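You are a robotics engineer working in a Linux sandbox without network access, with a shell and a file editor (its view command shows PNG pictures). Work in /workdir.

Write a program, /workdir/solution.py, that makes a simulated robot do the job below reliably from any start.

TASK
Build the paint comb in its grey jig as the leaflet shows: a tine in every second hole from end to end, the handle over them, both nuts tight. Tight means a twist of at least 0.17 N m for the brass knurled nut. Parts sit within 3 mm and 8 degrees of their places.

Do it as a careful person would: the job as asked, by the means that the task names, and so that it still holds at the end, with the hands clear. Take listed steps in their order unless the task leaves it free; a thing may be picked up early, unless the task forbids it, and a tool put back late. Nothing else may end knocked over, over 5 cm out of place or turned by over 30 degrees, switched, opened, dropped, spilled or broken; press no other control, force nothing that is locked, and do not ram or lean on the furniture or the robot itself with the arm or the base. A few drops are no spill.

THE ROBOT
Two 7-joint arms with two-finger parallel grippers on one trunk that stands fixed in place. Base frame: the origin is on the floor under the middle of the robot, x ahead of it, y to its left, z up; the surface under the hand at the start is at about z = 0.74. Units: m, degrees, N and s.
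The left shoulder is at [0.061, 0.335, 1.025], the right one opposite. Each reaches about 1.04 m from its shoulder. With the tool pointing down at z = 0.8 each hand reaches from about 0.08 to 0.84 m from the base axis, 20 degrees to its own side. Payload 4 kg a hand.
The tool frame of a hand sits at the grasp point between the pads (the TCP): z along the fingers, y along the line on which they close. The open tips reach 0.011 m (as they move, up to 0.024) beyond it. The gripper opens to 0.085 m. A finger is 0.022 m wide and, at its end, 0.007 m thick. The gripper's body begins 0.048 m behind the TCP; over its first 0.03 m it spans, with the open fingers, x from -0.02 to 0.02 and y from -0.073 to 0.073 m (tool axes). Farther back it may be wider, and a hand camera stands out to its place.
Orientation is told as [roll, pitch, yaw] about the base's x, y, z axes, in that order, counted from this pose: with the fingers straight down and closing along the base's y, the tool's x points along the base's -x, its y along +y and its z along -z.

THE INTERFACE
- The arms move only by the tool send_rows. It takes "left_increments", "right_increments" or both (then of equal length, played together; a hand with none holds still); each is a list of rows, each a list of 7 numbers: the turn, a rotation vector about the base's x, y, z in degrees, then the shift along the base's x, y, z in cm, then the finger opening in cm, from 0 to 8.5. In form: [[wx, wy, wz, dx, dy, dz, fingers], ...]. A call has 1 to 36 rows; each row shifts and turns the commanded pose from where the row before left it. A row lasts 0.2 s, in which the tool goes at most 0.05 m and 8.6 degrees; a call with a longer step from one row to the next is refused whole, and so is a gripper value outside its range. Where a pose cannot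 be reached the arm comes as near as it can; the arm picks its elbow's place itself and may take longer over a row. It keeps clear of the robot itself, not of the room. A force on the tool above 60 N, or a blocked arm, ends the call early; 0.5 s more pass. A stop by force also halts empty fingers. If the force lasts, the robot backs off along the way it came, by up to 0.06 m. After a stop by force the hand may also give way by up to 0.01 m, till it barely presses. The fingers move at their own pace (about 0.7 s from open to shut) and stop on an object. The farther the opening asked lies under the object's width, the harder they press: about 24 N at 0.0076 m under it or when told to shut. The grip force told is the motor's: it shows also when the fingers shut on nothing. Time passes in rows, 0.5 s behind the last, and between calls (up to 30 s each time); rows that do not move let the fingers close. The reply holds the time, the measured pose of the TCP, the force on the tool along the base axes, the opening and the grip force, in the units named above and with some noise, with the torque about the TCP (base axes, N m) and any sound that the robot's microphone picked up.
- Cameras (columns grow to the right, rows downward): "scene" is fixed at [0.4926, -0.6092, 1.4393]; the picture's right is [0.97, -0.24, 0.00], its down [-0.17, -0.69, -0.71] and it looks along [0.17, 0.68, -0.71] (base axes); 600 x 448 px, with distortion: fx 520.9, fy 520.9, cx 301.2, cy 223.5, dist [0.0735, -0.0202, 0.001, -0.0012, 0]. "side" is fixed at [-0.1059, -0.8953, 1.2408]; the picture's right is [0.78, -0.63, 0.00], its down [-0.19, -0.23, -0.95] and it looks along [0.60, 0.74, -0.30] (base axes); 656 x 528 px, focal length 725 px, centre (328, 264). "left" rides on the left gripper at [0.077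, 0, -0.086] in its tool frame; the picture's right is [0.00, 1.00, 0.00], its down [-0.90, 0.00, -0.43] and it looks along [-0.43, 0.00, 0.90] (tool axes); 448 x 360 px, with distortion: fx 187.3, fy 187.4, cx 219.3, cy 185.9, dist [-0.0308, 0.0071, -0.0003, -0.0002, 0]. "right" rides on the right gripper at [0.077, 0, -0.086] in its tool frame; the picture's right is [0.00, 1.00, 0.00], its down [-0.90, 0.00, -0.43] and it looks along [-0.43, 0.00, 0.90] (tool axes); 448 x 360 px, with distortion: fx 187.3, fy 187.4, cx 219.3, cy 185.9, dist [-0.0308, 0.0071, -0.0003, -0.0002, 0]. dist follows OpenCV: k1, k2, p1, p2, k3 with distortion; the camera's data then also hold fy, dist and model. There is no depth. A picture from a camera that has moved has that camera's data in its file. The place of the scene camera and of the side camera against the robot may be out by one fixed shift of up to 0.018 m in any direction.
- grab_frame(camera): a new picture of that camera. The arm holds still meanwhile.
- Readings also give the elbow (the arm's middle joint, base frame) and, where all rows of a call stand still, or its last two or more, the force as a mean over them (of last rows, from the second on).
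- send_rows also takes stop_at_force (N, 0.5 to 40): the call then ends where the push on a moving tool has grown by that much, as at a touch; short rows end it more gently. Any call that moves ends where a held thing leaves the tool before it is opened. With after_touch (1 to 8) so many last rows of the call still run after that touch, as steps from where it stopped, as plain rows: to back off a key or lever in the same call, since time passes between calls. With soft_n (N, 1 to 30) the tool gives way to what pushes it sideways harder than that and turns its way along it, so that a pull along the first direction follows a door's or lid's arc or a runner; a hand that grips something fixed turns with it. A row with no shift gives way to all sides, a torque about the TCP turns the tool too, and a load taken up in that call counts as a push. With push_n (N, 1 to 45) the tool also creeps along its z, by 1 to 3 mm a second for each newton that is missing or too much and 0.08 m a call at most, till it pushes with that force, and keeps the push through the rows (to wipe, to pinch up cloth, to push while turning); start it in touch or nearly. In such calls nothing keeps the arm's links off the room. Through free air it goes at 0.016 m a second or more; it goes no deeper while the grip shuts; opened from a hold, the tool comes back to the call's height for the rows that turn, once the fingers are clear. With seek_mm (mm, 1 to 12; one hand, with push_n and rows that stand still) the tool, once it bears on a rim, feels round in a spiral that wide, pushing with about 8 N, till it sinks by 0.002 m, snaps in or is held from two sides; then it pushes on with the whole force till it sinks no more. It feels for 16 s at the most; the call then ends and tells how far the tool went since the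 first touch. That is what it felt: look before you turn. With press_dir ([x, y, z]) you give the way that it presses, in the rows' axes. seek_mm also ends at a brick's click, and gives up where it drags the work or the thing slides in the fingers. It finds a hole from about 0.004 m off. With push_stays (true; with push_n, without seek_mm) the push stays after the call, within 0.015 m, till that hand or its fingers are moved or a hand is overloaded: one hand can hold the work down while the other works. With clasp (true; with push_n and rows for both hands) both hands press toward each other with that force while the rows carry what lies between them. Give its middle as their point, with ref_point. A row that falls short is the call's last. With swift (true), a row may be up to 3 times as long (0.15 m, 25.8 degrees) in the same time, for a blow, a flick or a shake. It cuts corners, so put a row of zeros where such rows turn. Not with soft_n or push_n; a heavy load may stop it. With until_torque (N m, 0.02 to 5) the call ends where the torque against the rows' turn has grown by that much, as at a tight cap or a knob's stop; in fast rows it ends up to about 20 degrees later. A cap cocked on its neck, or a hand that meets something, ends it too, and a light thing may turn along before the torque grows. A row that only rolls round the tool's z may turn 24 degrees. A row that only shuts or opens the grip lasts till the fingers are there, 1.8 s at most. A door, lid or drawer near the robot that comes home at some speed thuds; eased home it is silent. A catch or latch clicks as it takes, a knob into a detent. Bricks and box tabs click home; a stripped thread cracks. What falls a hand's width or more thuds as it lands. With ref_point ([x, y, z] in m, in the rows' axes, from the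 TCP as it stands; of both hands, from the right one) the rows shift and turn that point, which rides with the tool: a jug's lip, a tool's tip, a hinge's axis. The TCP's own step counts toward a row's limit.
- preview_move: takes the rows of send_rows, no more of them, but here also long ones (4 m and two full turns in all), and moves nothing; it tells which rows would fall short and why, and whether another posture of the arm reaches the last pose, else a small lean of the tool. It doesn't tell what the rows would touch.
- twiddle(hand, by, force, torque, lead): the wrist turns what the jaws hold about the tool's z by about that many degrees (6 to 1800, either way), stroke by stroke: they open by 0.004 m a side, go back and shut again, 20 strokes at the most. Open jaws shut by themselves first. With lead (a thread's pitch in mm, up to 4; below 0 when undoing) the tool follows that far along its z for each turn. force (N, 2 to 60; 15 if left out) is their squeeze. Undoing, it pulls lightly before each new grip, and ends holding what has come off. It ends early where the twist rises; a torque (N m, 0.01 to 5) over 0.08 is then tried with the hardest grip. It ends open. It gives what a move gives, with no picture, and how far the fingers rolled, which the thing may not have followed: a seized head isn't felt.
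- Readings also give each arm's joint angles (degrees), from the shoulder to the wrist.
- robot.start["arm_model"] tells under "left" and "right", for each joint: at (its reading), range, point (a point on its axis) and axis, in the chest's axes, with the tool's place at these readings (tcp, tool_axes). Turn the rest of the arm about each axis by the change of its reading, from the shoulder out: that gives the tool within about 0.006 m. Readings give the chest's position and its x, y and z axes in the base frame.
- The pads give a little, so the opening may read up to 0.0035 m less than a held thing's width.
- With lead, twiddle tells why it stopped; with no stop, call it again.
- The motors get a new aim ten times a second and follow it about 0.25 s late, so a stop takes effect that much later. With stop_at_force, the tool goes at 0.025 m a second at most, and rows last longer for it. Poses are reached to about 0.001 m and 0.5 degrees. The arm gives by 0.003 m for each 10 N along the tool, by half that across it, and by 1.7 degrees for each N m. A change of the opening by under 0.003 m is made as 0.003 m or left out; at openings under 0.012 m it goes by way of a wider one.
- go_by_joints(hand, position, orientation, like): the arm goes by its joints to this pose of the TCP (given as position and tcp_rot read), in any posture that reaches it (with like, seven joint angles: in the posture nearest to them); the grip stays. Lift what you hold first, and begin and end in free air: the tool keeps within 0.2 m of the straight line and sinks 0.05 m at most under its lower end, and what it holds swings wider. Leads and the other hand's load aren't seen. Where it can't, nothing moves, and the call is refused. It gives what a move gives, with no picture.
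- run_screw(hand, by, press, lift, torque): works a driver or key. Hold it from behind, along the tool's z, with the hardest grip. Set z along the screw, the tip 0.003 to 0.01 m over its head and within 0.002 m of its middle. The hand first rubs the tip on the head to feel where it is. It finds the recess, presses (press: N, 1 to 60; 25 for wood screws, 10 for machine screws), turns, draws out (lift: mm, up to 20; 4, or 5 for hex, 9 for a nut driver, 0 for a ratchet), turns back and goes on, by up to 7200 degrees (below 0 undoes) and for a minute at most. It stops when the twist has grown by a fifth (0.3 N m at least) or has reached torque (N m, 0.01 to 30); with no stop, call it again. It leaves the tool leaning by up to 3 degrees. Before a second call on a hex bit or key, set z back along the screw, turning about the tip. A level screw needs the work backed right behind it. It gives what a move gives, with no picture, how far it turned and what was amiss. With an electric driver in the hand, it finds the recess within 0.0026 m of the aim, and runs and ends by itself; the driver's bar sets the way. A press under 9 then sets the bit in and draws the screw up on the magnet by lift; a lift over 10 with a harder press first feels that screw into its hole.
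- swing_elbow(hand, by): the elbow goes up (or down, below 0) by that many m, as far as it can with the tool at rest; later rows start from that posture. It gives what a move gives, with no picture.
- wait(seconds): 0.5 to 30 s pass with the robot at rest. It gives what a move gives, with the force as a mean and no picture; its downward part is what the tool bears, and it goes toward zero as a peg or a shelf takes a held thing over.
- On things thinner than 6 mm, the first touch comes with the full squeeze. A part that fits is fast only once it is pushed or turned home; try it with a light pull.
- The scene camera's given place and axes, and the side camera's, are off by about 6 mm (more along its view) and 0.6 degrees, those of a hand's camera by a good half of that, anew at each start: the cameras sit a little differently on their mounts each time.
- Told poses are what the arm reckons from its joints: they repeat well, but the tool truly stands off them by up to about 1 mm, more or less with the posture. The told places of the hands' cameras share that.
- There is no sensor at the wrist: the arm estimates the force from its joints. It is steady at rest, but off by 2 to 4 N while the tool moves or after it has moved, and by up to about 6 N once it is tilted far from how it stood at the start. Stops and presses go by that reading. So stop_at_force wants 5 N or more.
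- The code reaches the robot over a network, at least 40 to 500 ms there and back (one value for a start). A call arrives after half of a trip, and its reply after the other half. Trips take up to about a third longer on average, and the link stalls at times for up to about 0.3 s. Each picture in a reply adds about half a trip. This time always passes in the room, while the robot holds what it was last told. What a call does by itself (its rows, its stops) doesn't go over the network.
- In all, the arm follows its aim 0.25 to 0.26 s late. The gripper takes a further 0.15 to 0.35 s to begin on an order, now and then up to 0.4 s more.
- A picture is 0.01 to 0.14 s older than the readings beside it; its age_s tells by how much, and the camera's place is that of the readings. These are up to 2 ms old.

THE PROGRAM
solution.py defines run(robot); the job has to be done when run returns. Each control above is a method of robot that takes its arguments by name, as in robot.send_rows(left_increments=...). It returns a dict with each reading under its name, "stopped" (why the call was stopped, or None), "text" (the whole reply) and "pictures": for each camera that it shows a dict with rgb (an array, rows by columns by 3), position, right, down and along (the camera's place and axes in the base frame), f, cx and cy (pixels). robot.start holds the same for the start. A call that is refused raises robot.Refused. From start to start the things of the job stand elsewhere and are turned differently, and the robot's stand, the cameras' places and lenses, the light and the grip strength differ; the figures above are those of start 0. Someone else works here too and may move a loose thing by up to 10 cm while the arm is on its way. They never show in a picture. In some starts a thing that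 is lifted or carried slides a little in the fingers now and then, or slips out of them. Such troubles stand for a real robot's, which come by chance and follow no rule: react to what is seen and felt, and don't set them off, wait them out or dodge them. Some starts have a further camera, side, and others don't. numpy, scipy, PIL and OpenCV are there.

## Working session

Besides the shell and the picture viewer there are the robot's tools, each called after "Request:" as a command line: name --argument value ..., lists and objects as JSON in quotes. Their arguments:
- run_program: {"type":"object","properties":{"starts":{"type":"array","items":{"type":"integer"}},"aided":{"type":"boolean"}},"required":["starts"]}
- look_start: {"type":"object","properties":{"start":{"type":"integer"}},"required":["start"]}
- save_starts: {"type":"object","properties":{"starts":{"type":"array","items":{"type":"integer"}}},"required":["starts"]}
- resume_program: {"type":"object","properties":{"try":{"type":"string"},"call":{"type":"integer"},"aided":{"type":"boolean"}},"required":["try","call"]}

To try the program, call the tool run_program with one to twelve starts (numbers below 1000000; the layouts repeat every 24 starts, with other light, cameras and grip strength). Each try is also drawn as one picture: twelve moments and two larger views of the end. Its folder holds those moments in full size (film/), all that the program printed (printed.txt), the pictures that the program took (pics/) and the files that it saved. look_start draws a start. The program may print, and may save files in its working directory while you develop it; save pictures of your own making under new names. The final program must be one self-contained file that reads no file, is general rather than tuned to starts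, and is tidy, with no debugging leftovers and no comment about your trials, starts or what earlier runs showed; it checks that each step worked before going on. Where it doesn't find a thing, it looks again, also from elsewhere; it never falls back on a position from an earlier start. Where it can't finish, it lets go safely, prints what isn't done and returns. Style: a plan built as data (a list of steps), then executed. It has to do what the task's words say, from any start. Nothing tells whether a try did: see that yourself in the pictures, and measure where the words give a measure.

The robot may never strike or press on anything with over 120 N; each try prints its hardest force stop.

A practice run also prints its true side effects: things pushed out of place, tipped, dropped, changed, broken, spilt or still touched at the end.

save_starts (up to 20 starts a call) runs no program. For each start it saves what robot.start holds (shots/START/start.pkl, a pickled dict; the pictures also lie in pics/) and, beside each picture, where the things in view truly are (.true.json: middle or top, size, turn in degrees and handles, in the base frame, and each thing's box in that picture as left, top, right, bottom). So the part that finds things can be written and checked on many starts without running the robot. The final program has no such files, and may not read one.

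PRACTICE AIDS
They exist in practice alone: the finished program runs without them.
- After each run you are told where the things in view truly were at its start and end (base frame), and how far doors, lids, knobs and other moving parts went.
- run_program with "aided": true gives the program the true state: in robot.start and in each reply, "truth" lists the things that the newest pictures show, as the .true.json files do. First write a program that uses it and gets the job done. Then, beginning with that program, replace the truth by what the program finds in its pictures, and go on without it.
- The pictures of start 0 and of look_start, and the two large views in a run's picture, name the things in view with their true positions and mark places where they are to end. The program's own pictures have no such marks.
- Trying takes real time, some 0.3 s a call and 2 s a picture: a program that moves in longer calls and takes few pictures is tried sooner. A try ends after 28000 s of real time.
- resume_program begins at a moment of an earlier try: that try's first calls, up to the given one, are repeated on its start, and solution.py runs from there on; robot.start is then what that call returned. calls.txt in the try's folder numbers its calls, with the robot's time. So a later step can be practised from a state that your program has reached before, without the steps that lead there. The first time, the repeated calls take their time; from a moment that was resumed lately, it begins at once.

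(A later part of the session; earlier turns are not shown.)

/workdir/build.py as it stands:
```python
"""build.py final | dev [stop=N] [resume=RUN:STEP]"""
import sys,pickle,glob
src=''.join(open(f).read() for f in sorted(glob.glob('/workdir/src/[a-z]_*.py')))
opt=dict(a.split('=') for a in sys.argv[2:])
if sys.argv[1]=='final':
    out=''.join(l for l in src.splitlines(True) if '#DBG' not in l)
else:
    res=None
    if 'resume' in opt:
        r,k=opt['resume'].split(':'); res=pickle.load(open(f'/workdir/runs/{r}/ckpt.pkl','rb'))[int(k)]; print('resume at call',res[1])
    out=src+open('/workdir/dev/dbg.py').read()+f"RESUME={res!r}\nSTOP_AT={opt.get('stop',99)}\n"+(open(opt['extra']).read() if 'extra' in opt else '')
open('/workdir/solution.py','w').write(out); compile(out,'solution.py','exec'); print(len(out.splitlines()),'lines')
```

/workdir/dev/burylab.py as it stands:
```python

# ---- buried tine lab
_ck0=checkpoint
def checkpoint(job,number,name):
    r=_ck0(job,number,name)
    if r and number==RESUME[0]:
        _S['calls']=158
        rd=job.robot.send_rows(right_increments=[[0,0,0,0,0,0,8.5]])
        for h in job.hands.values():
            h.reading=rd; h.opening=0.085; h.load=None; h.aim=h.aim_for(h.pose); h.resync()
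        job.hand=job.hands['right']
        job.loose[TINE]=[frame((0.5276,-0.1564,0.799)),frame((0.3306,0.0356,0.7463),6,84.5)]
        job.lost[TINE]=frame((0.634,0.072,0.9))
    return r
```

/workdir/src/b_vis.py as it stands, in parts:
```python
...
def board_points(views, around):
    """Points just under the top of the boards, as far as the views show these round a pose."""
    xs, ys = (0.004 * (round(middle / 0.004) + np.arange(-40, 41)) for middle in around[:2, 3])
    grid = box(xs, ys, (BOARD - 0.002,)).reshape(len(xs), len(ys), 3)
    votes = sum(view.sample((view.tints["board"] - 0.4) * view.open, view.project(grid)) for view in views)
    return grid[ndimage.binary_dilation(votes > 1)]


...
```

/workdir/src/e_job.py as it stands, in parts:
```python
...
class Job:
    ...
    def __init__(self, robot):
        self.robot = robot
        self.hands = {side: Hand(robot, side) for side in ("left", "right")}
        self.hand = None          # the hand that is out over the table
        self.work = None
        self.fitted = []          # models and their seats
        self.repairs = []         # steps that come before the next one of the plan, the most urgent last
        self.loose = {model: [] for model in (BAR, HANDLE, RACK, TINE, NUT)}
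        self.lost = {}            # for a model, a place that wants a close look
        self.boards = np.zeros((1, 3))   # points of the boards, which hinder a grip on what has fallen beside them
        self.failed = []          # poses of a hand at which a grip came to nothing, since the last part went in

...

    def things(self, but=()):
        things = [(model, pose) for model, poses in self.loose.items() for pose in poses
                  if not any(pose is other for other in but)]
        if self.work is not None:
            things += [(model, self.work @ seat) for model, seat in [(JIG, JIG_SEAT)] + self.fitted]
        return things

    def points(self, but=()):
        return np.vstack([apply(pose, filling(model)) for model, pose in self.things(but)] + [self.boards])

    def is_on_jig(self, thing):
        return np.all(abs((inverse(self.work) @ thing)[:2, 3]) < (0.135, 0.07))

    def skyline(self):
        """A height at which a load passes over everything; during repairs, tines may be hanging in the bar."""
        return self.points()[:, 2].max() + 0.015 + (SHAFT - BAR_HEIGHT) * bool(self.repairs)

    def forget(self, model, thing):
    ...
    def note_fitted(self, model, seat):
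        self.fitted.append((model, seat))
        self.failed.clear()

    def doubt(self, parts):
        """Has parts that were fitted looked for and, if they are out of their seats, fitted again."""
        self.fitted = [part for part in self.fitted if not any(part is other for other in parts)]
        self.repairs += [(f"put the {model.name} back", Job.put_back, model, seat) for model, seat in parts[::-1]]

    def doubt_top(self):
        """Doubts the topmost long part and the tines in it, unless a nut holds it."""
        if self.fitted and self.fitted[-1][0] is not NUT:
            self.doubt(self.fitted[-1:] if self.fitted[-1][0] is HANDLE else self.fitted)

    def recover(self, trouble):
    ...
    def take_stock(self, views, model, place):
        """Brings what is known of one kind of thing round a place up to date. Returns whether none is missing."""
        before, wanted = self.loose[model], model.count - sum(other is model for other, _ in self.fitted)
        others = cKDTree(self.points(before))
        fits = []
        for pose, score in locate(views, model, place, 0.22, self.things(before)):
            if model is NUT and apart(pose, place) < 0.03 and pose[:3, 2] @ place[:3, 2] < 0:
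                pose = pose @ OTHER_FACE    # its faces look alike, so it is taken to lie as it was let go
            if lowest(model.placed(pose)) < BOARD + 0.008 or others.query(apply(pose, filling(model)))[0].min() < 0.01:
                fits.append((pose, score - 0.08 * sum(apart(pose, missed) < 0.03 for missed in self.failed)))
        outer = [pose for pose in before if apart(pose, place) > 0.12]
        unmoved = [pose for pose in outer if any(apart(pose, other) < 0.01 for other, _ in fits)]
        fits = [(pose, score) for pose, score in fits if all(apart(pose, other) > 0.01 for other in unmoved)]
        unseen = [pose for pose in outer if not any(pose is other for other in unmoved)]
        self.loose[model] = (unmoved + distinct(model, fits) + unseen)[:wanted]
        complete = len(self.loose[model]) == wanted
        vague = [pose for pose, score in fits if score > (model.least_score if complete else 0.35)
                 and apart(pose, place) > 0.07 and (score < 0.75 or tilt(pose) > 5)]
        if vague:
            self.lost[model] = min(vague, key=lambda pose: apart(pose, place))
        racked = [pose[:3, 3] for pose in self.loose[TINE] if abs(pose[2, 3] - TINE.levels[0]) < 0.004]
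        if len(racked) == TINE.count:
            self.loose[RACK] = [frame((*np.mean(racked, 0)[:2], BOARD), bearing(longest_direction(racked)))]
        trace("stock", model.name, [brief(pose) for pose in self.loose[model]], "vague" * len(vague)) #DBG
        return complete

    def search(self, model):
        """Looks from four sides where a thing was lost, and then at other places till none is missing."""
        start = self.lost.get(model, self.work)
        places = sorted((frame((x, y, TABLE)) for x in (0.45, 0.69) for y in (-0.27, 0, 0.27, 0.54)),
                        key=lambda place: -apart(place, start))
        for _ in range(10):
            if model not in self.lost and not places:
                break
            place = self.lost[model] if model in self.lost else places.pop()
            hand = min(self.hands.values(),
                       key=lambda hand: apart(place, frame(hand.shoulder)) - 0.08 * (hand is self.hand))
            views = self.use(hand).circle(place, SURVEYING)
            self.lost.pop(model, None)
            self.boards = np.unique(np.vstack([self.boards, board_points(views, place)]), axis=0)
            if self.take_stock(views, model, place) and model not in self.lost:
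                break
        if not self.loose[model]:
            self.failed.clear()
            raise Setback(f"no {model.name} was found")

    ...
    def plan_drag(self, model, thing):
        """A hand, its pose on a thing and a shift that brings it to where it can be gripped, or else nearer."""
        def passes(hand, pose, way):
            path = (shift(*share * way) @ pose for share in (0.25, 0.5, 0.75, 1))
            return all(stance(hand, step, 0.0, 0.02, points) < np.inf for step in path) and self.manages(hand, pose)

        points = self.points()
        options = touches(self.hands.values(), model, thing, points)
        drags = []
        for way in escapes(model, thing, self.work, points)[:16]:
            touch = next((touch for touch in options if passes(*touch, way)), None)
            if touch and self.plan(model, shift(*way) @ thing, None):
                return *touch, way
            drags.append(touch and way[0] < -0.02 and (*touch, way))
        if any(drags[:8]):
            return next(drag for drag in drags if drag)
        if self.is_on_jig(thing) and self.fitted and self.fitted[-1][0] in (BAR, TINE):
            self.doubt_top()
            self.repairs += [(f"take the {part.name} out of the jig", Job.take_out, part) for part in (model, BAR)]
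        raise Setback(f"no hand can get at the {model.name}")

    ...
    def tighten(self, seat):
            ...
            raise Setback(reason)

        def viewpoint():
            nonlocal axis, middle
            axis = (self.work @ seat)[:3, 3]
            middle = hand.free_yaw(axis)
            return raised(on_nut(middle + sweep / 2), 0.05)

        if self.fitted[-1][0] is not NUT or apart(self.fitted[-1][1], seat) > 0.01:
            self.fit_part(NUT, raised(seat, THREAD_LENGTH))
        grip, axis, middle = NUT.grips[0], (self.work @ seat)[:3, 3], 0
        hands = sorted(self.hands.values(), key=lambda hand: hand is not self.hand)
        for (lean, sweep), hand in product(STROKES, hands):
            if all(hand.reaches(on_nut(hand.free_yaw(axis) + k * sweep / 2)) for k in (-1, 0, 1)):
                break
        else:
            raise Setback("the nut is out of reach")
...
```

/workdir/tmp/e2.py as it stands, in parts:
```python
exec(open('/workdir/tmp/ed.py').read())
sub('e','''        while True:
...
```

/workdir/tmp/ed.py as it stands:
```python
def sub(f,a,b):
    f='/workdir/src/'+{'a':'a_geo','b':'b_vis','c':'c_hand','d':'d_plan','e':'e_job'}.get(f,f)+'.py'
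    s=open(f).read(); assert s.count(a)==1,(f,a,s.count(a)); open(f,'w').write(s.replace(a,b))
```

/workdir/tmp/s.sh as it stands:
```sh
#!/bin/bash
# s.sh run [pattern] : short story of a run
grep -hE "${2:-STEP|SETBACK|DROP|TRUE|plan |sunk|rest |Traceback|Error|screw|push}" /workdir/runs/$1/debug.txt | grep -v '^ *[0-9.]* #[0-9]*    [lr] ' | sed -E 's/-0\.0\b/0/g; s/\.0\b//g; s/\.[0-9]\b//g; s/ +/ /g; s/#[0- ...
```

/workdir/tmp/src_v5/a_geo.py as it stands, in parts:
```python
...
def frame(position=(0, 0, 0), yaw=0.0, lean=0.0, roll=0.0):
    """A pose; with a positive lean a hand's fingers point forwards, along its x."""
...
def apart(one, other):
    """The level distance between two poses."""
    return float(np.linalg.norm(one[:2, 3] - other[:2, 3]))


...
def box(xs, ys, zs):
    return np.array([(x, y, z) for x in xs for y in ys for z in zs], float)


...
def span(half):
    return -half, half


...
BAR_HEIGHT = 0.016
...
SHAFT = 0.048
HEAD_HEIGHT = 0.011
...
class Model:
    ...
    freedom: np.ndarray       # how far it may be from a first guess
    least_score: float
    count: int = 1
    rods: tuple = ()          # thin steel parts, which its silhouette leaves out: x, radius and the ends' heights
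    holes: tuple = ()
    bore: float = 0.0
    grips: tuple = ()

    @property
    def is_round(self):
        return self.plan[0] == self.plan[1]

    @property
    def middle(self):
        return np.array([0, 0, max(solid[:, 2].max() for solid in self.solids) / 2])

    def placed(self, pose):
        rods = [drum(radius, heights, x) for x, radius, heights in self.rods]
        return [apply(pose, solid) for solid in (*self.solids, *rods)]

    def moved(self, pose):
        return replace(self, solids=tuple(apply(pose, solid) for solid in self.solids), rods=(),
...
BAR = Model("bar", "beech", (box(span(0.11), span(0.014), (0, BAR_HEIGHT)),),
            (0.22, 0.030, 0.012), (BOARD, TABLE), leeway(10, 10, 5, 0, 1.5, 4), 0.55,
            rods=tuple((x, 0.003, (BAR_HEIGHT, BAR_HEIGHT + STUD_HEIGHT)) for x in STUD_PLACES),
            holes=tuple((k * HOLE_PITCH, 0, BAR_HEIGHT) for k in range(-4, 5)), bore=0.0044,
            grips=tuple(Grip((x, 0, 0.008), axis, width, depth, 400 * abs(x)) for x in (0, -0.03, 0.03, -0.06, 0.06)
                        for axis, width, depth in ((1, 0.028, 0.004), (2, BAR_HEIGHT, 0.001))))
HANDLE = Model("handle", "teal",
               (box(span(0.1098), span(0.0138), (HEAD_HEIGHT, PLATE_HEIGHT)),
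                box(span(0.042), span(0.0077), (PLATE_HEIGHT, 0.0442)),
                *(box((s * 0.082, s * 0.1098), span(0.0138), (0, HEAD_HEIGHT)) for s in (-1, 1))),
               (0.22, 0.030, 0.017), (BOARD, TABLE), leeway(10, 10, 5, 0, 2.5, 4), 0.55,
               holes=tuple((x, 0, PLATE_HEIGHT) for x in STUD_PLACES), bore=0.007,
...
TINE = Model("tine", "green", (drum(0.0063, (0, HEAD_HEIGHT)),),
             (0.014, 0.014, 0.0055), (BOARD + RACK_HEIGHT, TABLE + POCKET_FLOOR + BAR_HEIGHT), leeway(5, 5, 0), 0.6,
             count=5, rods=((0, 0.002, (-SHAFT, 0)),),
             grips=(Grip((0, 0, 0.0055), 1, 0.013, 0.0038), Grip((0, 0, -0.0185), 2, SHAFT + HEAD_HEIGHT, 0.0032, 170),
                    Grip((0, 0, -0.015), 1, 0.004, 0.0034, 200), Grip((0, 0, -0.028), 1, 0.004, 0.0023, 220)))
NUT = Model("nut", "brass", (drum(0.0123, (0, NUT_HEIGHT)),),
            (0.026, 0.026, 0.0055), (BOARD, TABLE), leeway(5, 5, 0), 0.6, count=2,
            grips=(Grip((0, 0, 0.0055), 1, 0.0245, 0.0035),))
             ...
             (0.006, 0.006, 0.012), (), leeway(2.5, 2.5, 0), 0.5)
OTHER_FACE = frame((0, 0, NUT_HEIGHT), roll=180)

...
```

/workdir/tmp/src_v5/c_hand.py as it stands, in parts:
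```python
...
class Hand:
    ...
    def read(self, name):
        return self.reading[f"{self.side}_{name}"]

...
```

```bash
cd /workdir; bash tmp/s.sh 066_start1692 "STEP|SETBACK|plan |sunk|rest |Traceback|Error|stock|drag|sits" 190 | head -120
```

```text
 0 STEP 6 put a tine into hole 5
 265 stock tine [(527 -156 799|0 0 0), (638 65 755|-65 84 0), (330 35 746|6 84 0)] 
 265 plan tine (638 65 755|-65 84 0) relay inf None
 265 !! no hand can get at the tine 
 285 stock bar [(617 99 798|89 0 25)] 
 285 plan bar (617 99 798|89 0 25) relay 30 (left, (630 102 825|98 -18 26))
 303 rest (432 99 740|135 0 0) (430 101 770|135 -19 0)
 311 !! the bar was laid aside 
 325 stock bar [(429 100 740|135 0 0)] 
 338 stock tine [(527 -156 799|0 0 0), (638 66 755|-68 84 0), (330 35 746|6 84 0)] 
 351 stock tine [(527 -156 799|0 0 0), (638 66 755|-67 84 0), (330 35 746|6 84 0)] vague
 363 stock tine [(527 -156 799|0 0 0), (639 66 755|-67 84 0), (330 35 746|6 84 0)] 
 376 stock tine [(527 -156 799|0 0 0), (639 66 755|-67 84 0), (330 35 746|6 84 0), (401 124 787|7 6 0), (376 149 787|5 7 0)] vaguevague
 389 stock tine [(376 149 787|-2 7 0), (401 124 787|1 10 0), (330 36 746|6 84 0), (527 -156 799|0 0 0), (639 66 755|-67 84 0)] vague
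 403 stock tine [(376 149 787|-2 7 0), (401 124 787|-6 8 0), (330 35 746|6 84 0), (387 138 755|-41 84 0), (527 -156 799|0 0 0)] vaguevague
 416 stock tine [(376 149 787|8 8 0), (401 124 787|4 9 0), (330 36 746|6 84 0), (527 -156 799|0 0 0)] vague
 430 stock tine [(376 149 787|8 8 0), (401 124 787|-10 7 0), (330 35 746|6 84 0), (527 -156 799|0 0 0)] vaguevaguevague
 443 stock tine [(376 149 787|2 7 0), (401 124 787|7 9 0), (330 35 746|6 84 0), (527 -156 799|0 0 0)] vague
 456 stock tine [(376 149 787|2 7 0), (401 124 787|-11 7 0), (330 35 746|6 84 0), (527 -156 799|0 0 0)] vaguevague
 471 stock bar [(429 100 740|135 0 0)] 
 471 plan bar (429 100 740|135 0 0) 4 (left, (429 99 768|135 0 0))
 495 sunk bar 5
 504 sunk bar 6
 513 sunk bar 1
 529 sits bar (-1 0 -0|-0 -0 0) 0.77
 543 stock tine [(330 36 746|6 84 0), (626 169 808|0 0 0), (527 -156 799|0 0 0)] vague
 555 stock tine [(330 35 746|6 84 0), (626 169 808|0 0 0), (527 -156 799|0 0 0)] 
 568 stock tine [(330 35 746|6 84 0), (626 169 808|0 0 0), (527 -156 799|0 0 0), (626 134 808|0 0 0), (640 64 754|-77 76 0)] vaguevague
 581 stock tine [(527 -156 799|0 0 0), (626 135 808|0 0 0), (639 66 758|-70 80 0), (626 170 808|0 0 0), (330 35 746|6 84 0)] vague
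 595 stock tine [(626 135 808|0 0 0), (626 170 808|0 0 0), (637 66 753|-73 70 0), (527 -156 799|0 0 0), (330 35 746|6 84 0)] vaguevague
 608 stock tine [(527 -156 799|0 0 0), (626 135 808|0 0 0), (639 66 755|-67 84 0), (626 170 808|0 0 0), (330 35 746|6 84 0)] 
 621 stock tine [(626 135 808|0 0 0), (639 67 755|-66 84 0), (527 -156 799|0 0 0), (330 35 746|6 84 0)] 
 621 plan tine (639 67 755|-66 84 0) relay inf None
 621 !! no hand can get at the tine 
 635 stock bar [(626 100 792|90 -0 0)] 
 635 plan bar (626 100 792|90 -0 0) relay 4 (left, (626 100 820|90 0 0))
 649 rest (432 99 740|135 0 0) (432 99 767|135 0 0)
 655 !! the bar was laid aside 
 669 stock bar [(432 99 740|135 0 0)] 
 682 stock tine [(527 -156 799|0 0 0), (638 65 755|-68 84 0), (330 35 746|6 84 0)] 
 695 stock tine [(527 -156 799|0 0 0), (638 66 758|-68 83 0), (330 35 746|6 84 0)] vague
 707 stock tine [(527 -156 799|0 0 0), (638 65 755|-68 84 0), (330 35 746|6 84 0)] 
 720 stock tine [(527 -156 799|0 0 0), (638 65 755|-68 84 0), (330 35 746|6 84 0), (404 123 787|2 7 0), (379 148 787|-6 5 0)] vaguevague
 733 stock tine [(379 149 787|1 9 0), (404 124 787|2 9 0), (330 36 746|6 84 0), (527 -156 799|0 0 0), (638 65 755|-68 84 0)] vague
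 747 stock tine [(379 149 787|1 9 0), (404 123 787|-14 7 0), (330 35 746|6 84 0), (391 137 755|-43 84 0), (527 -156 799|0 0 0)] vaguevague
 760 stock tine [(379 149 787|3 10 0), (404 124 787|4 10 0), (330 35 746|5 84 0), (527 -156 799|0 0 0)] vague
 774 stock tine [(379 149 787|3 10 0), (404 123 787|-14 8 0), (330 35 746|6 84 0), (391 137 755|-42 84 0), (527 -156 799|0 0 0)] vaguevague
 787 stock tine [(404 124 787|3 9 0), (379 148 787|-2 7 0), (330 35 746|6 84 0), (527 -156 799|0 0 0)] vague
 801 stock tine [(379 148 787|-2 7 0), (404 123 787|-2 8 0), (330 35 746|5 84 0), (391 137 755|-43 84 0), (527 -156 799|0 0 0)] vaguevague
 815 stock bar [(432 99 740|135 0 0)] 
 815 plan bar (432 99 740|135 0 0) 4 (left, (432 99 768|135 0 0))
 843 sunk bar 1
 859 sits bar (-0 -0 -0|-0 0 0) 0.75
 872 stock tine [(330 35 746|6 84 0), (625 168 808|0 0 0), (527 -156 799|0 0 0)] vague
 885 stock tine [(330 35 746|6 84 0), (625 168 808|0 0 0), (527 -156 799|0 0 0)] 
 897 stock tine [(330 35 746|6 84 0), (625 168 808|0 0 0), (527 -156 799|0 0 0), (626 133 808|0 0 0), (638 64 755|-85 84 0)] vaguevague
 910 stock tine [(527 -156 799|0 0 0), (626 134 808|0 0 0), (639 67 758|-71 76 0), (626 169 808|0 0 0), (330 35 746|6 84 0)] 
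 923 stock tine [(626 134 808|0 0 0), (638 66 755|-69 84 0), (527 -156 799|0 0 0), (330 35 746|6 84 0)] 
 923 plan tine (638 66 755|-69 84 0) relay inf None
 923 !! no hand can get at the tine 
 937 stock bar [(626 99 792|90 0 0)] 
 937 plan bar (626 99 792|90 0 0) relay 4 (left, (626 99 820|90 0 0))
 952 rest (432 99 740|135 0 0) (433 98 767|135 0 0)
 959 !! the bar was laid aside 
 974 stock bar [(431 99 740|134 0 0)] 
 987 stock tine [(527 -156 799|0 0 0), (638 65 755|-67 84 0), (330 35 746|6 84 0)] 
 999 stock tine [(527 -156 799|0 0 0), (638 66 755|-68 84 0), (330 35 746|6 84 0)] vague
1012 stock tine [(527 -156 799|0 0 0), (639 65 755|-67 84 0), (330 35 746|6 84 0)] 
1025 stock tine [(527 -156 799|0 0 0), (639 65 755|-67 84 0), (330 35 746|6 84 0), (405 125 787|-15 5 0), (380 150 787|-62 4 0)] vague
1038 stock tine [(404 126 787|-35 7 0), (379 150 787|-45 6 0), (330 36 746|6 84 0), (527 -156 799|0 0 0), (639 65 755|-67 84 0)] vague
1052 stock tine [(379 150 787|-45 6 0), (404 125 787|-32 5 0), (330 35 746|6 84 0), (391 140 755|-46 84 0), (527 -156 799|0 0 0)] vaguevague
1065 stock tine [(404 126 787|-36 7 0), (379 150 787|-48 6 0), (330 36 746|5 84 0), (527 -156 799|0 0 0)] vague
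1079 stock tine [(379 150 787|-48 6 0), (404 125 787|-30 5 0), (330 35 746|6 84 0), (391 141 755|-46 84 0), (527 -156 799|0 0 0)] vaguevague
1092 stock tine [(404 126 787|-37 6 0), (379 150 787|-39 6 0), (330 36 746|5 84 0), (527 -156 799|0 0 0)] vague
1106 stock tine [(379 150 787|-39 6 0), (404 125 787|-25 5 0), (330 35 746|6 84 0), (391 140 755|-46 84 0), (527 -156 799|0 0 0)] vague
1120 stock bar [(431 99 740|134 0 0)] 
1120 plan bar (431 99 740|134 0 0) 4 (left, (431 99 768|134 0 0))
1144 sunk bar 6
1153 sunk bar 5
1164 sunk bar 1
1180 sits bar (-0 -0 0|-0 -0 0) 0.68
1193 stock tine [(330 35 746|6 84 0), (527 -156 799|0 0 0)] 
1205 stock tine [(625 170 808|0 0 0), (652 59 746|-70 84 0), (642 62 752|-68 87 0), (625 135 808|0 0 0), (330 35 746|6 84 0)] vaguevague
1220 stock tine [(527 -154 799|0 0 0), (626 135 808|0 0 0), (638 67 755|-70 84 0), (626 170 808|0 0 0), (330 35 746|6 84 0)] 
1232 stock tine [(626 135 808|0 0 0), (639 67 755|-69 84 0), (527 -154 799|0 0 0), (330 35 746|6 84 0)] 
1232 plan tine (639 67 755|-69 84 0) relay inf None
1232 !! no hand can get at the tine 
1246 stock bar [(626 100 792|89 0 0)] 
1246 plan bar (626 100 792|89 0 0) relay 4 (left, (626 100 820|89 0 0))
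1268 rest (432 99 740|135 0 0) (433 98 766|135 -0 0)
1276 !! the bar was laid aside 
1290 stock bar [(433 99 740|134 0 0)] 
1303 stock tine [(527 -154 799|0 0 0), (638 66 755|-68 84 0), (330 35 746|6 84 0)] 
1316 stock tine [(527 -154 799|0 0 0), (638 66 758|-68 82 0), (330 35 746|6 84 0)] vague
1328 stock tine [(527 -154 799|0 0 0), (638 66 755|-68 84 0), (330 35 746|6 84 0)] 
1341 stock tine [(527 -154 799|0 0 0), (638 66 755|-68 84 0), (330 35 746|6 84 0), (404 123 787|1 7 0), (384 152 787|-87 6 0)] vaguevague
1354 stock tine [(383 152 787|-94 7 0), (404 123 787|3 10 0), (330 35 746|6 84 0), (527 -154 799|0 0 0), (638 66 755|-68 84 0)] vague
1368 stock tine [(383 152 787|-94 7 0), (404 122 787|-14 8 0), (330 35 746|6 84 0), (527 -154 799|0 0 0), (638 66 755|-68 84 0)] vague
1381 stock tine [(384 152 787|-97 7 0), (404 123 787|-1 10 0), (330 35 746|6 84 0), (527 -154 799|0 0 0), (638 66 755|-68 84 0)] vague
1394 stock tine [(384 152 787|-97 7 0), (404 122 787|-6 8 0), (330 35 746|5 84 0), (527 -154 799|0 0 0), (638 66 755|-68 84 0)] vague
1408 stock tine [(384 152 787|-98 7 0), (404 123 787|1 10 0), (330 36 746|6 84 0), (527 -154 799|0 0 0), (638 66 755|-68 84 0)] vague
1421 stock tine [(384 152 787|-98 7 0), (404 122 786|0 8 0), (330 35 746|6 84 0), (527 -154 799|0 0 0), (638 66 755|-68 84 0)] vague
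1421 plan tine (638 66 755|-68 84 0) relay 10 (left, (636 71 776|111 0 0))
1438 rest (400 -30 746|90 -84 0) (400 -25 767|90 0 0)
1444 !! the tine was laid aside 
1458 stock tine [(384 152 787|-98 7 0), (404 122 786|0 8 0), (527 -154 799|0 0 0), (398 -32 746|-87 84 0), (331 35 746|6 84 0)] vague
1471 stock tine [(384 152 787|-98 7 0), (404 123 787|-1 9 0), (398 -32 746|-87 84 0), (330 35 746|6 84 0), (527 -154 799|0 0 0)] vaguevague
1484 stock tine [(384 152 787|-98 7 0), (404 123 787|-1 9 0), (527 -154 799|0 0 0), (398 -32 746|-87 84 0), (331 35 746|5 84 0)] vague
1497 stock tine [(384 152 787|-98 7 0), (404 123 787|-4 8 0), (398 -32 746|-89 84 0), (330 35 746|5 84 0), (527 -154 799|0 0 0)] vaguevague
1511 stock tine [(384 152 787|-98 7 0), (404 123 787|-4 8 0), (527 -154 799|0 0 0), (398 -32 746|-88 84 0), (331 35 746|6 84 0)] vague
1524 stock tine [(384 152 787|-98 7 0), (404 122 787|-10 8 0), (398 -32 746|-87 84 0), (330 35 746|6 84 0), (527 -154 799|0 0 0)] vaguevague
1538 stock tine [(384 152 787|-98 7 0), (404 122 787|-10 8 0), (527 -154 799|0 0 0), (398 -32 746|-87 84 0), (331 35 746|6 84 0)] vague
1551 stock tine [(384 152 787|-98 7 0), (404 123 787|0 9 0), (398 -32 746|-86 84 0), (330 35 746|5 84 0), (527 -154 799|0 0 0)] vaguevague
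1565 stock tine [(384 152 787|-98 7 0), (404 123 787|0 9 0), (527 -154 799|0 0 0), (398 -32 746|-87 84 0), (331 35 746|7 84 0)] vague
1578 stock tine [(384 152 787|-98 7 0), (404 123 787|-4 8 0), (398 -32 746|-87 84 0), (330 35 746|5 84 0), (527 -154 799|0 0 0)] vaguevague
1593 stock bar [(433 99 740|134 0 0)] 
1593 plan bar (433 99 740|134 0 0) 4 (left, (433 99 768|134 0 0))
1623 sunk bar 1
1640 sits bar (0 -0 -0|-0 0 0) 0.83
1653 stock tine [(527 -154 799|0 0 0), (398 -32 746|-87 84 0), (331 35 746|6 84 0), (384 152 787|-98 7 0), (404 123 787|-4 8 0)] vague
```

```bash
cd /workdir; awk '($1>=530 && $1<=625) || ($1>=1185 && $1<=1235) || ($1>=1650 && $1<=1800)' runs/066_start1692/debug.txt | grep -E "locate|stock|SETBACK|plan|view" | sed -E 's/-0\.0\b/0/g; s/\.[0-9]\b//g; s/ +/ /g' | awk '/view/{v=$NF; next}{print "v" v, $0}' | cut -c1-260
```

```text
v68  543 #332 locate tine [((330 36 746|6 84 0), (0.99)), ((429 234 743|-41 29 180), (0.17)), ((626 169 808|0 0 0), (0.98))]
v68  543 #332 stock tine [(330 36 746|6 84 0), (626 169 808|0 0 0), (527 -156 799|0 0 0)] vague
v72  555 #340 locate tine [((330 35 746|6 84 0), (1)), ((424 230 760|4 30 180), (0.14))]
v72  555 #340 stock tine [(330 35 746|6 84 0), (626 169 808|0 0 0), (527 -156 799|0 0 0)] 
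v76  568 #348 locate tine [((331 36 746|7 84 0), (0.89)), ((639 64 755|-80 84 0), (0)), ((626 134 808|0 0 0), (1.02)), ((527 -155 799|0 0 0), (0.82)), ((626 170 808|0 0 0), (0.85)), ((640 64 754|-77 76 0), (0))]
v76  568 #348 stock tine [(330 35 746|6 84 0), (626 169 808|0 0 0), (527 -156 799|0 0 0), (626 134 808|0 0 0), (640 64 754|-77 76 0)] vaguevague
v80  581 #356 locate tine [((626 135 808|0 0 0), (1.02)), ((639 66 758|-70 80 0), (0.92)), ((527 -154 799|0 0 0), (0.94)), ((626 170 808|0 0 0), (0.74)), ((428 235 750|109 55 180), (0)), ((628 168 799|0 0 0), (0.45)), ((628 168 799|0 0 0), (0.45))]
v80  581 #356 stock tine [(527 -156 799|0 0 0), (626 135 808|0 0 0), (639 66 758|-70 80 0), (626 170 808|0 0 0), (330 35 746|6 84 0)] vague
v84  595 #364 locate tine [((626 135 808|0 0 0), (1.03)), ((626 170 808|0 0 0), (1.02)), ((641 145 782|137 90 0), (0)), ((637 66 753|-73 70 0), (0.81)), ((610 153 780|-63 68 0), (0)), ((644 80 775|-94 66 0), (0.04)), ((424 237 743|129 41 180), (0)), ((637 66 7
v84  595 #364 stock tine [(626 135 808|0 0 0), (626 170 808|0 0 0), (637 66 753|-73 70 0), (527 -156 799|0 0 0), (330 35 746|6 84 0)] vaguevague
v88  608 #372 locate tine [((626 135 808|0 0 0), (1.04)), ((639 66 755|-67 84 0), (0.89)), ((626 170 808|0 0 0), (0)), ((527 -154 799|0 0 0), (0.99)), ((426 236 746|-173 43 180), (0.29)), ((628 168 799|0 0 0), (0.47)), ((646 164 777|78 86 0), (0))]
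v88  608 #372 stock tine [(527 -156 799|0 0 0), (626 135 808|0 0 0), (639 66 755|-67 84 0), (626 170 808|0 0 0), (330 35 746|6 84 0)] 
v92  621 #380 locate tine [((626 135 808|0 0 0), (1.04)), ((639 67 755|-66 84 0), (0)), ((426 237 745|-179 42 180), (0.23))]
v92  621 #380 stock tine [(626 135 808|0 0 0), (639 67 755|-66 84 0), (527 -156 799|0 0 0), (330 35 746|6 84 0)] 
v92  621 #380 plan tine (639 67 755|-66 84 0) relay inf None
v92  621 #380 SETBACK put a tine into hole 5 no hand can get at the tine 
v238 1193 #725 locate tine [((330 35 746|5 84 0), (1.01)), ((425 236 751|-49 32 180), (0.21))]
v238 1193 #725 stock tine [(330 35 746|6 84 0), (527 -156 799|0 0 0)] 
v242 1205 #733 locate tine [((625 170 808|0 0 0), (1)), ((642 62 752|-68 87 0), (0.92)), ((424 235 754|36 39 180), (0.16)), ((616 167 829|0 0 0), (0.56)), ((635 137 781|-23 22 0), (0)), ((625 135 808|0 0 0), (0.81)), ((652 59 746|-70 84 0), (0.93))]
v242 1205 #733 stock tine [(625 170 808|0 0 0), (652 59 746|-70 84 0), (642 62 752|-68 87 0), (625 135 808|0 0 0), (330 35 746|6 84 0)] vaguevague
v246 1220 #741 locate tine [((626 135 808|0 0 0), (0)), ((638 67 755|-70 84 0), (0.84)), ((527 -154 799|0 0 0), (0.93)), ((626 170 808|0 0 0), (0.76)), ((620 161 796|92 80 0), (0.36))]
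v246 1220 #741 stock tine [(527 -154 799|0 0 0), (626 135 808|0 0 0), (638 67 755|-70 84 0), (626 170 808|0 0 0), (330 35 746|6 84 0)] 
v250 1232 #749 locate tine [((626 135 808|0 0 0), (1.03)), ((639 67 755|-69 84 0), (0.87)), ((425 236 746|115 50 180), (0.22))]
v250 1232 #749 stock tine [(626 135 808|0 0 0), (639 67 755|-69 84 0), (527 -154 799|0 0 0), (330 35 746|6 84 0)] 
v250 1232 #749 plan tine (639 67 755|-69 84 0) relay inf None
v250 1232 #749 SETBACK put a tine into hole 5 no hand can get at the tine 
v357 1653 #994 locate tine [((398 -32 746|-87 84 0), (1.03)), ((331 35 746|6 84 0), (1.01)), ((527 -155 799|0 0 0), (0.85))]
v357 1653 #994 stock tine [(527 -154 799|0 0 0), (398 -32 746|-87 84 0), (331 35 746|6 84 0), (384 152 787|-98 7 0), (404 123 787|-4 8 0)] vague
v361 1666 #1002 locate tine [((398 -32 746|-87 84 0), (1.01)), ((330 35 746|6 84 0), (0.98)), ((430 233 742|6 32 180), (0.14))]
v361 1666 #1002 stock tine [(398 -32 746|-87 84 0), (330 35 746|6 84 0), (527 -154 799|0 0 0), (384 152 787|-98 7 0)] vague
v365 1679 #1010 locate tine [((398 -32 746|-88 84 0), (1.05)), ((331 35 746|6 84 0), (1.01)), ((526 -155 799|0 0 0), (0.85))]
v365 1679 #1010 stock tine [(527 -154 799|0 0 0), (398 -32 746|-88 84 0), (331 35 746|6 84 0), (384 152 787|-98 7 0)] vague
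v369 1691 #1018 locate tine [((398 -32 746|-87 84 0), (0.97)), ((330 35 746|5 84 0), (1.01)), ((423 239 751|22 35 180), (0.06))]
v369 1691 #1018 stock tine [(330 35 746|5 84 0), (398 -32 746|-87 84 0), (527 -154 799|0 0 0), (384 152 787|-98 7 0)] vague
v373 1704 #1026 locate tine [((331 35 746|6 84 0), (1.01)), ((398 -32 746|-88 84 0), (1.05)), ((527 -155 799|0 0 0), (0.85))]
v373 1704 #1026 stock tine [(527 -154 799|0 0 0), (398 -32 746|-88 84 0), (331 35 746|6 84 0), (384 152 787|-98 7 0)] vague
v377 1716 #1034 locate tine [((398 -32 746|-88 84 0), (1.01)), ((330 35 746|6 84 0), (1)), ((422 239 747|18 44 180), (0.14))]
v377 1716 #1034 stock tine [(398 -32 746|-88 84 0), (330 35 746|6 84 0), (527 -154 799|0 0 0), (384 152 787|-98 7 0)] vague
v381 1729 #1042 locate tine [((398 -32 746|-88 84 0), (1.04)), ((331 35 746|5 84 0), (1.01)), ((527 -155 799|0 0 0), (0.85))]
v381 1729 #1042 stock tine [(527 -154 799|0 0 0), (398 -32 746|-88 84 0), (331 35 746|5 84 0), (384 152 787|-98 7 0)] vague
v385 1741 #1050 locate tine [((397 -32 746|-89 84 0), (0.98)), ((330 35 746|5 84 0), (0.96)), ((431 228 744|87 46 180), (0.17))]
v385 1741 #1050 stock tine [(397 -32 746|-89 84 0), (330 35 746|5 84 0), (527 -154 799|0 0 0), (384 152 787|-98 7 0)] vague
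v389 1754 #1058 locate tine [((331 35 746|6 84 0), (1.02)), ((398 -32 746|-87 84 0), (1.04)), ((527 -155 799|0 0 0), (0.85))]
v389 1754 #1058 stock tine [(527 -154 799|0 0 0), (398 -32 746|-87 84 0), (331 35 746|6 84 0), (384 152 787|-98 7 0)] vague
v393 1766 #1066 locate tine [((398 -32 746|-86 84 0), (0.99)), ((330 35 746|6 84 0), (0.97)), ((424 230 760|8 33 180), (0.17))]
v393 1766 #1066 stock tine [(398 -32 746|-86 84 0), (330 35 746|6 84 0), (527 -154 799|0 0 0), (384 152 787|-98 7 0)] vague
vreach 1766 #1075 plan tine (384 152 787|-98 7 0) relay 61 (left, (384 149 815|96 10 0), (0, 0, 0.0055))
v395 1781 #1084 SETBACK put a tine into hole 5 the fingers did not shut on the tine 
v399 1794 #1092 locate tine [((398 -32 746|-89 84 0), (1.06)), ((330 36 746|7 84 0), (0.96)), ((424 237 751|-48 36 180), (0.21)), ((431 113 869|0 0 0), (0.09))]
v399 1794 #1092 stock tine [(398 -32 746|-86 84 0), (330 35 746|6 84 0), (527 -154 799|0 0 0)] 
```

```bash
cd /workdir; cat > tmp/e3.py <<'EOF'
exec(open('/workdir/tmp/ed.py').read())
sub('a','''OTHER_FACE = frame(''','''RIDERS = replace(TINE, rods=(), solids=(box(span(0.08), span(0.012), (BAR_HEIGHT, SHAFT + HEAD_HEIGHT + 0.003)),))
OTHER_FACE = frame(''')
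sub('e','''        self.loose = {model: []''','''        self.riding = 0           # how many tines stick in the bar while that is out of its seat
        self.loose = {model: []''')
sub('e','''        if self.work is not None:
            things += [''','''        things += [(RIDERS, pose) for model, pose in things if model is BAR and self.riding]
        if self.work is not None:
            things += [''')
sub('e','''        """A height at which a load passes over everything; during repairs, tines may be hanging in the bar."""
        return self.points()[:, 2].max() + 0.015 + (SHAFT - BAR_HEIGHT) * bool(self.repairs)
''','''        """A height at which a load, and what hangs in it, passes over everything."""
        return self.points()[:, 2].max() + 0.015 + (SHAFT - BAR_HEIGHT) * bool(self.riding)
''')
sub('e','''        self.fitted.append((model, seat))
        self.failed.clear()
''','''        self.fitted.append((model, seat))
        self.failed.clear()
        self.riding = 0
''')
sub('e','''        if self.fitted and self.fitted[-1][0] is not NUT:
            self.doubt(self.fitted[-1:] if self.fitted[-1][0] is HANDLE else self.fitted)
''','''        if self.topmost is HANDLE:
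            self.doubt(self.fitted[-1:])
        elif self.topmost in (BAR, TINE):
            self.riding = len(self.fitted) - 1
            self.doubt(self.fitted)
''')
sub('e','''    def things(self, but=()):
''','''    @property
    def topmost(self):
        return self.fitted[-1][0] if self.fitted else None

    def things(self, but=()):
''')
sub('e','''self.is_on_jig(thing) and self.fitted and self.fitted[-1][0] in (BAR, TINE):''','''self.is_on_jig(thing) and self.topmost in (BAR, TINE):''')
sub('e','''if self.fitted[-1][0] is not NUT or apart''','''if self.topmost is not NUT or apart''')
sub('e','''        before, wanted = self.loose[model], model.count - sum(other is model for other, _ in self.fitted)
''','''        before = self.loose[model]
        wanted = model.count - sum(other is model for other, _ in self.fitted) - self.riding * (model is TINE)
''')
sub('e','''        start = self.lost.get(model, self.work)
''','''        start, visited = self.lost.get(model, self.work), []
''')
sub('e','''            self.lost.pop(model, None)
            self.boards = np.unique(np.vstack([self.boards, board_points(views, place)]), axis=0)
            if self.take_stock(views, model, place) and model not in self.lost:
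                break
''','''            self.lost[model] = place
            visited.append(place)
            self.boards = np.unique(np.vstack([self.boards, board_points(views, place)]), axis=0)
            complete = self.take_stock(views, model, place)
            if any(apart(self.lost[model], other) < 0.03 for other in visited):
                del self.lost[model]
                if complete:
                    break
''')
EOF
python tmp/e3.py; awk 'length>120 && !/#DBG/' src/*.py; python - <<'EOF'
import re
s=open('/workdir/dev/burylab.py').read()
EOF
python build.py dev resume=065_start1692:6 stop=8 extra=dev/burylab.py
```

```text
resume at call 92
1999 lines
```

Request:
resume_program --try "065_start1692" --call 158

```text
start 1692: the program ran to its end; ended at 4241 s after 2481 calls; force stops 0; side effects: none; picture: runs/067_start1692/film.png
truly, at the start (base frame, m): grey comb jig middle [0.628, 0.1, 0.77], turned -90.0 degrees; drilled comb bar middle [0.578, 0.334, 0.772], turned 28.0 degrees; green-headed tine middle [0.528, -0.155, 0.78], turned -90.0 degrees; green-headed tine middle [0.578, -0.155, 0.78], turned -90.0 degrees; green-headed tine middle [0.628, -0.155, 0.78], turned -90.0 degrees; green-headed tine middle [0.678, -0.155, 0.78], turned -90.0 degrees; green-headed tine middle [0.728, -0.155, 0.78], turned -90.0 degrees; teal comb handle middle [0.577, 0.521, 0.768], turned -93.0 degrees; brass knurled nut middle [0.584, -0.118, 0.754], turned 169.0 degrees; brass knurled nut middle [0.672, -0.119, 0.754], turned -174.0 degrees; comb tine board middle [0.628, -0.2, 0.769], turned -90.0 degrees
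truly, at the end (base frame, m): grey comb jig middle [0.628, 0.1, 0.77], turned -90.0 degrees; drilled comb bar middle [0.627, 0.101, 0.815], turned -90.0 degrees; green-headed tine middle [0.368, 0.269, 0.745], turned 12.0 degrees; green-headed tine middle [0.348, 0.018, 0.745], turned 42.0 degrees; green-headed tine middle [0.628, 0.17, 0.789], turned -138.0 degrees; green-headed tine middle [0.398, -0.047, 0.745], turned -180.0 degrees; green-headed tine middle [0.628, 0.101, 0.789], turned -102.0 degrees; teal comb handle middle [0.577, 0.528, 0.768], turned -94.0 degrees; brass knurled nut middle [0.584, -0.118, 0.754], turned 169.0 degrees; brass knurled nut middle [0.672, -0.119, 0.754], turned -174.0 degrees; comb bar board middle [0.621, 0.408, 0.744], turned -88.0 degrees
put a tine into hole 5: no hand can get at the tine
put a tine into hole 5: no hand can get at the tine
put a tine into hole 5: the tine was laid down for a better grip
put a tine into hole 5: the fingers did not shut on the tine
put a tine into hole 5: the tine was laid down for a better grip
put a tine into hole 5: the tine has to be gripped anew
put a tine into hole 5: the tine has to be gripped anew
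put a tine into hole 5: the tine has to be gripped anew
put a tine into hole 5: the tine has to be gripped anew
put a tine into hole 5: the tine has to be gripped anew
put a tine into hole 5: the tine slipped out of the fingers
put a tine into hole 5: the tine was laid down for a better grip
put a tine into hole 5: the tine slipped out of the fingers
put a tine into hole 5: the fingers did not shut on the tine
put a tine into hole 5: the tine was laid down for a better grip
put a tine into hole 5: the tine slipped out of the fingers
put a tine into hole 5: the tine was laid down for a better grip
put a tine into hole 7: the tine has to be gripped anew
put a tine into hole 7: the tine was laid down for a better grip
put a tine into hole 7: the tine has to be gripped anew
put a tine into hole 7: the tine has to be gripped anew
put a tine into hole 7: the tine slipped out of the fingers
put a tine into hole 7: the right arm fell short
put a tine into hole 7: the right arm fell short
put a tine into hole 7: the right arm fell short
put a tine into hole 7: the right arm fell short
put a tine into hole 7: the right arm fell short
put a tine into hole 7: the right arm fell short
put a tine into hole 7: the right arm fell short
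put a tine into hole 7: the right arm fell short
put a tine into hole 7: the right arm fell short
put a tine into hole 7: the right arm fell short
put a tine into hole 7: the right arm fell short
put a tine into hole 7: the right arm fell short
put a tine into hole 7: the right arm fell short
put a tine into hole 7: the right arm fell short
put a tine into hole 7: the right arm fell short
Not done: put a tine into hole 7; put a tine into hole 9; set the handle over the tines; set the first nut on its stud; tighten the first nut; set the second nut on its stud; tighten the second nut
```

```bash
cd /workdir; bash tmp/s.sh 067_start1692 "STEP|SETBACK|plan |sunk|rest |Traceback|Error|drag|sits|stock bar" 150 | head -130
```

```text
 0 STEP 6 put a tine into hole 5
 391 plan tine (527 -156 799|0 0 0) inf None
 391 plan tine (527 -156 799|0 0 0) relay inf None
 391 !! no hand can get at the tine 
 532 plan tine (529 -156 799|0 0 0) inf None
 532 plan tine (529 -156 799|0 0 0) relay inf None
 532 !! no hand can get at the tine 
 666 plan tine (531 -159 800|-68 48 0) relay 154 (left, (530 -155 825|171 0 0))
 683 rest (400 109 756|-90 84 0) (400 127 773|155 -17 32)
 689 !! the tine was laid down for a better grip 
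 829 plan tine (327 48 746|-11 84 0) inf None
 829 plan tine (327 48 746|-11 84 0) relay 4 (right, (322 49 767|168 0 0))
 845 !! the fingers did not shut on the tine 
 977 plan tine (328 53 746|-16 84 0) inf None
 977 plan tine (328 53 746|-16 84 0) relay 97 (left, (323 55 767|133 0 0))
1000 rest (400 109 746|-90 84 0) (399 114 767|60 0 0)
1007 !! the tine was laid down for a better grip 
1146 plan tine (397 108 746|-94 84 0) 82 (left, (398 126 766|85 -55 0))
1163 rest (400 109 746|90 -84 0) (400 127 766|90 -54 0)
1170 !! the tine has to be gripped anew 
1312 plan tine (400 109 746|-89 84 0) 82 (left, (400 127 766|91 -55 0))
1326 rest (400 109 746|90 -84 0) (400 128 766|90 -55 0)
1333 !! the tine has to be gripped anew 
1475 plan tine (400 109 746|-89 84 0) 82 (left, (399 127 766|91 -55 0))
1500 sunk tine 36
1507 sunk tine 35
1512 sunk tine 36
1517 sunk tine 35
1524 sunk tine 35
1529 sunk tine 35
1536 sunk tine 35
1544 sunk tine 35
1551 sunk tine 35
1557 sunk tine 35
1562 sunk tine 35
1569 sunk tine 35
1575 sunk tine 35
1581 sunk tine 30
1585 sunk tine 40
1591 sunk tine 35
1597 sunk tine 35
1600 sunk tine 35
1607 sunk tine 30
1611 sunk tine 39
1616 sunk tine 35
1623 sunk tine 35
1628 rest (400 109 746|90 -84 0) (399 118 764|90 -54 0)
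1635 !! the tine has to be gripped anew 
1781 plan tine (400 101 746|-89 84 0) 82 (left, (399 119 766|91 -55 0))
1793 rest (400 109 746|90 -84 0) (400 127 768|90 -55 0)
1799 !! the tine has to be gripped anew 
1942 plan tine (400 109 746|-88 84 0) 82 (left, (400 127 766|91 -55 0))
1959 rest (400 109 746|90 -84 0) (400 127 765|90 -55 0)
1967 !! the tine has to be gripped anew 
2113 plan tine (399 108 746|-88 84 0) 82 (left, (398 126 766|91 -55 0))
2136 !! the tine slipped 
2271 plan tine (542 73 746|-168 84 0) relay 11 (left, (547 74 767|12 0 0))
2289 rest (400 109 746|90 -84 0) (400 114 768|90 0 0)
2297 !! the tine was laid down for a better grip 
2440 plan tine (395 108 746|-86 84 0) 82 (left, (394 126 766|94 -55 0))
2464 !! the tine slipped 
2599 plan tine (465 290 746|-122 84 0) relay 98 (left, (466 293 769|-137 -15 0))
2616 !! the fingers did not shut on the tine 
2755 plan tine (465 288 746|-121 84 0) relay 115 (left, (466 291 769|44 15 0))
2773 rest (400 109 746|-90 84 0) (401 114 771|74 14 3)
2779 !! the tine was laid down for a better grip 
2921 plan tine (403 103 746|-107 84 0) 83 (left, (408 120 766|72 -55 0))
2945 sunk tine 36
2951 sunk tine 35
2956 sunk tine 36
2962 sunk tine 36
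2968 sunk tine 35
2975 sunk tine 25
2982 sunk tine 24
2989 !! the tine slipped 
3121 plan tine (733 158 746|-149 84 0) relay 3 (left, (738 161 767|-149 0 0))
3140 rest (400 88 746|90 84 0) (400 82 767|90 0 0)
3148 !! the tine was laid down for a better grip 
3283 plan tine (627 135 808|0 0 0) 40 (left, (627 135 834|90 0 0))
3308 sunk tine 4
3313 sits tine (0 0 0|0 0 0) 1
3313 STEP 7 put a tine into hole 7
3316 plan tine (400 86 746|89 84 0) 89 (right, (399 73 769|-91 -40 0))
3333 rest (400 90 746|-90 -84 0) (400 76 770|-90 -40 0)
3339 !! the tine has to be gripped anew 
3487 plan tine (605 145 755|-13 84 0) relay 51 (left, (592 148 778|166 -40 0))
3505 rest (400 -29 746|90 -84 0) (400 -17 768|90 -39 0)
3512 !! the tine was laid down for a better grip 
3667 plan tine (400 90 746|90 84 0) 89 (right, (400 77 769|-90 -40 0))
3685 rest (400 90 746|-90 -84 0) (400 77 769|-90 -39 0)
3691 !! the tine has to be gripped anew 
3834 plan tine (399 91 746|88 84 0) 84 (right, (399 77 769|-91 -40 0))
3850 rest (400 90 746|-90 -84 0) (400 77 770|-90 -40 0)
3856 !! the tine has to be gripped anew 
4001 plan tine (399 91 746|89 84 0) 88 (right, (399 77 769|-91 -40 0))
4015 !! the tine slipped 
4161 plan tine (397 62 746|-89 84 0) 92 (right, (397 75 769|90 -40 0))
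4181 !! the right arm fell short 
4185 !! the right arm fell short 
4188 !! the right arm fell short 
4191 !! the right arm fell short 
4194 !! the right arm fell short 
4198 !! the right arm fell short 
4201 !! the right arm fell short 
4204 !! the right arm fell short 
4207 !! the right arm fell short 
4211 !! the right arm fell short 
4214 !! the right arm fell short 
4217 !! the right arm fell short 
4220 !! the right arm fell short 
4224 !! the right arm fell short 
4227 !! the right arm fell short 
4228 rest (400 90 746|-90 -84 0) (400 76 774|-90 -39 0)
```

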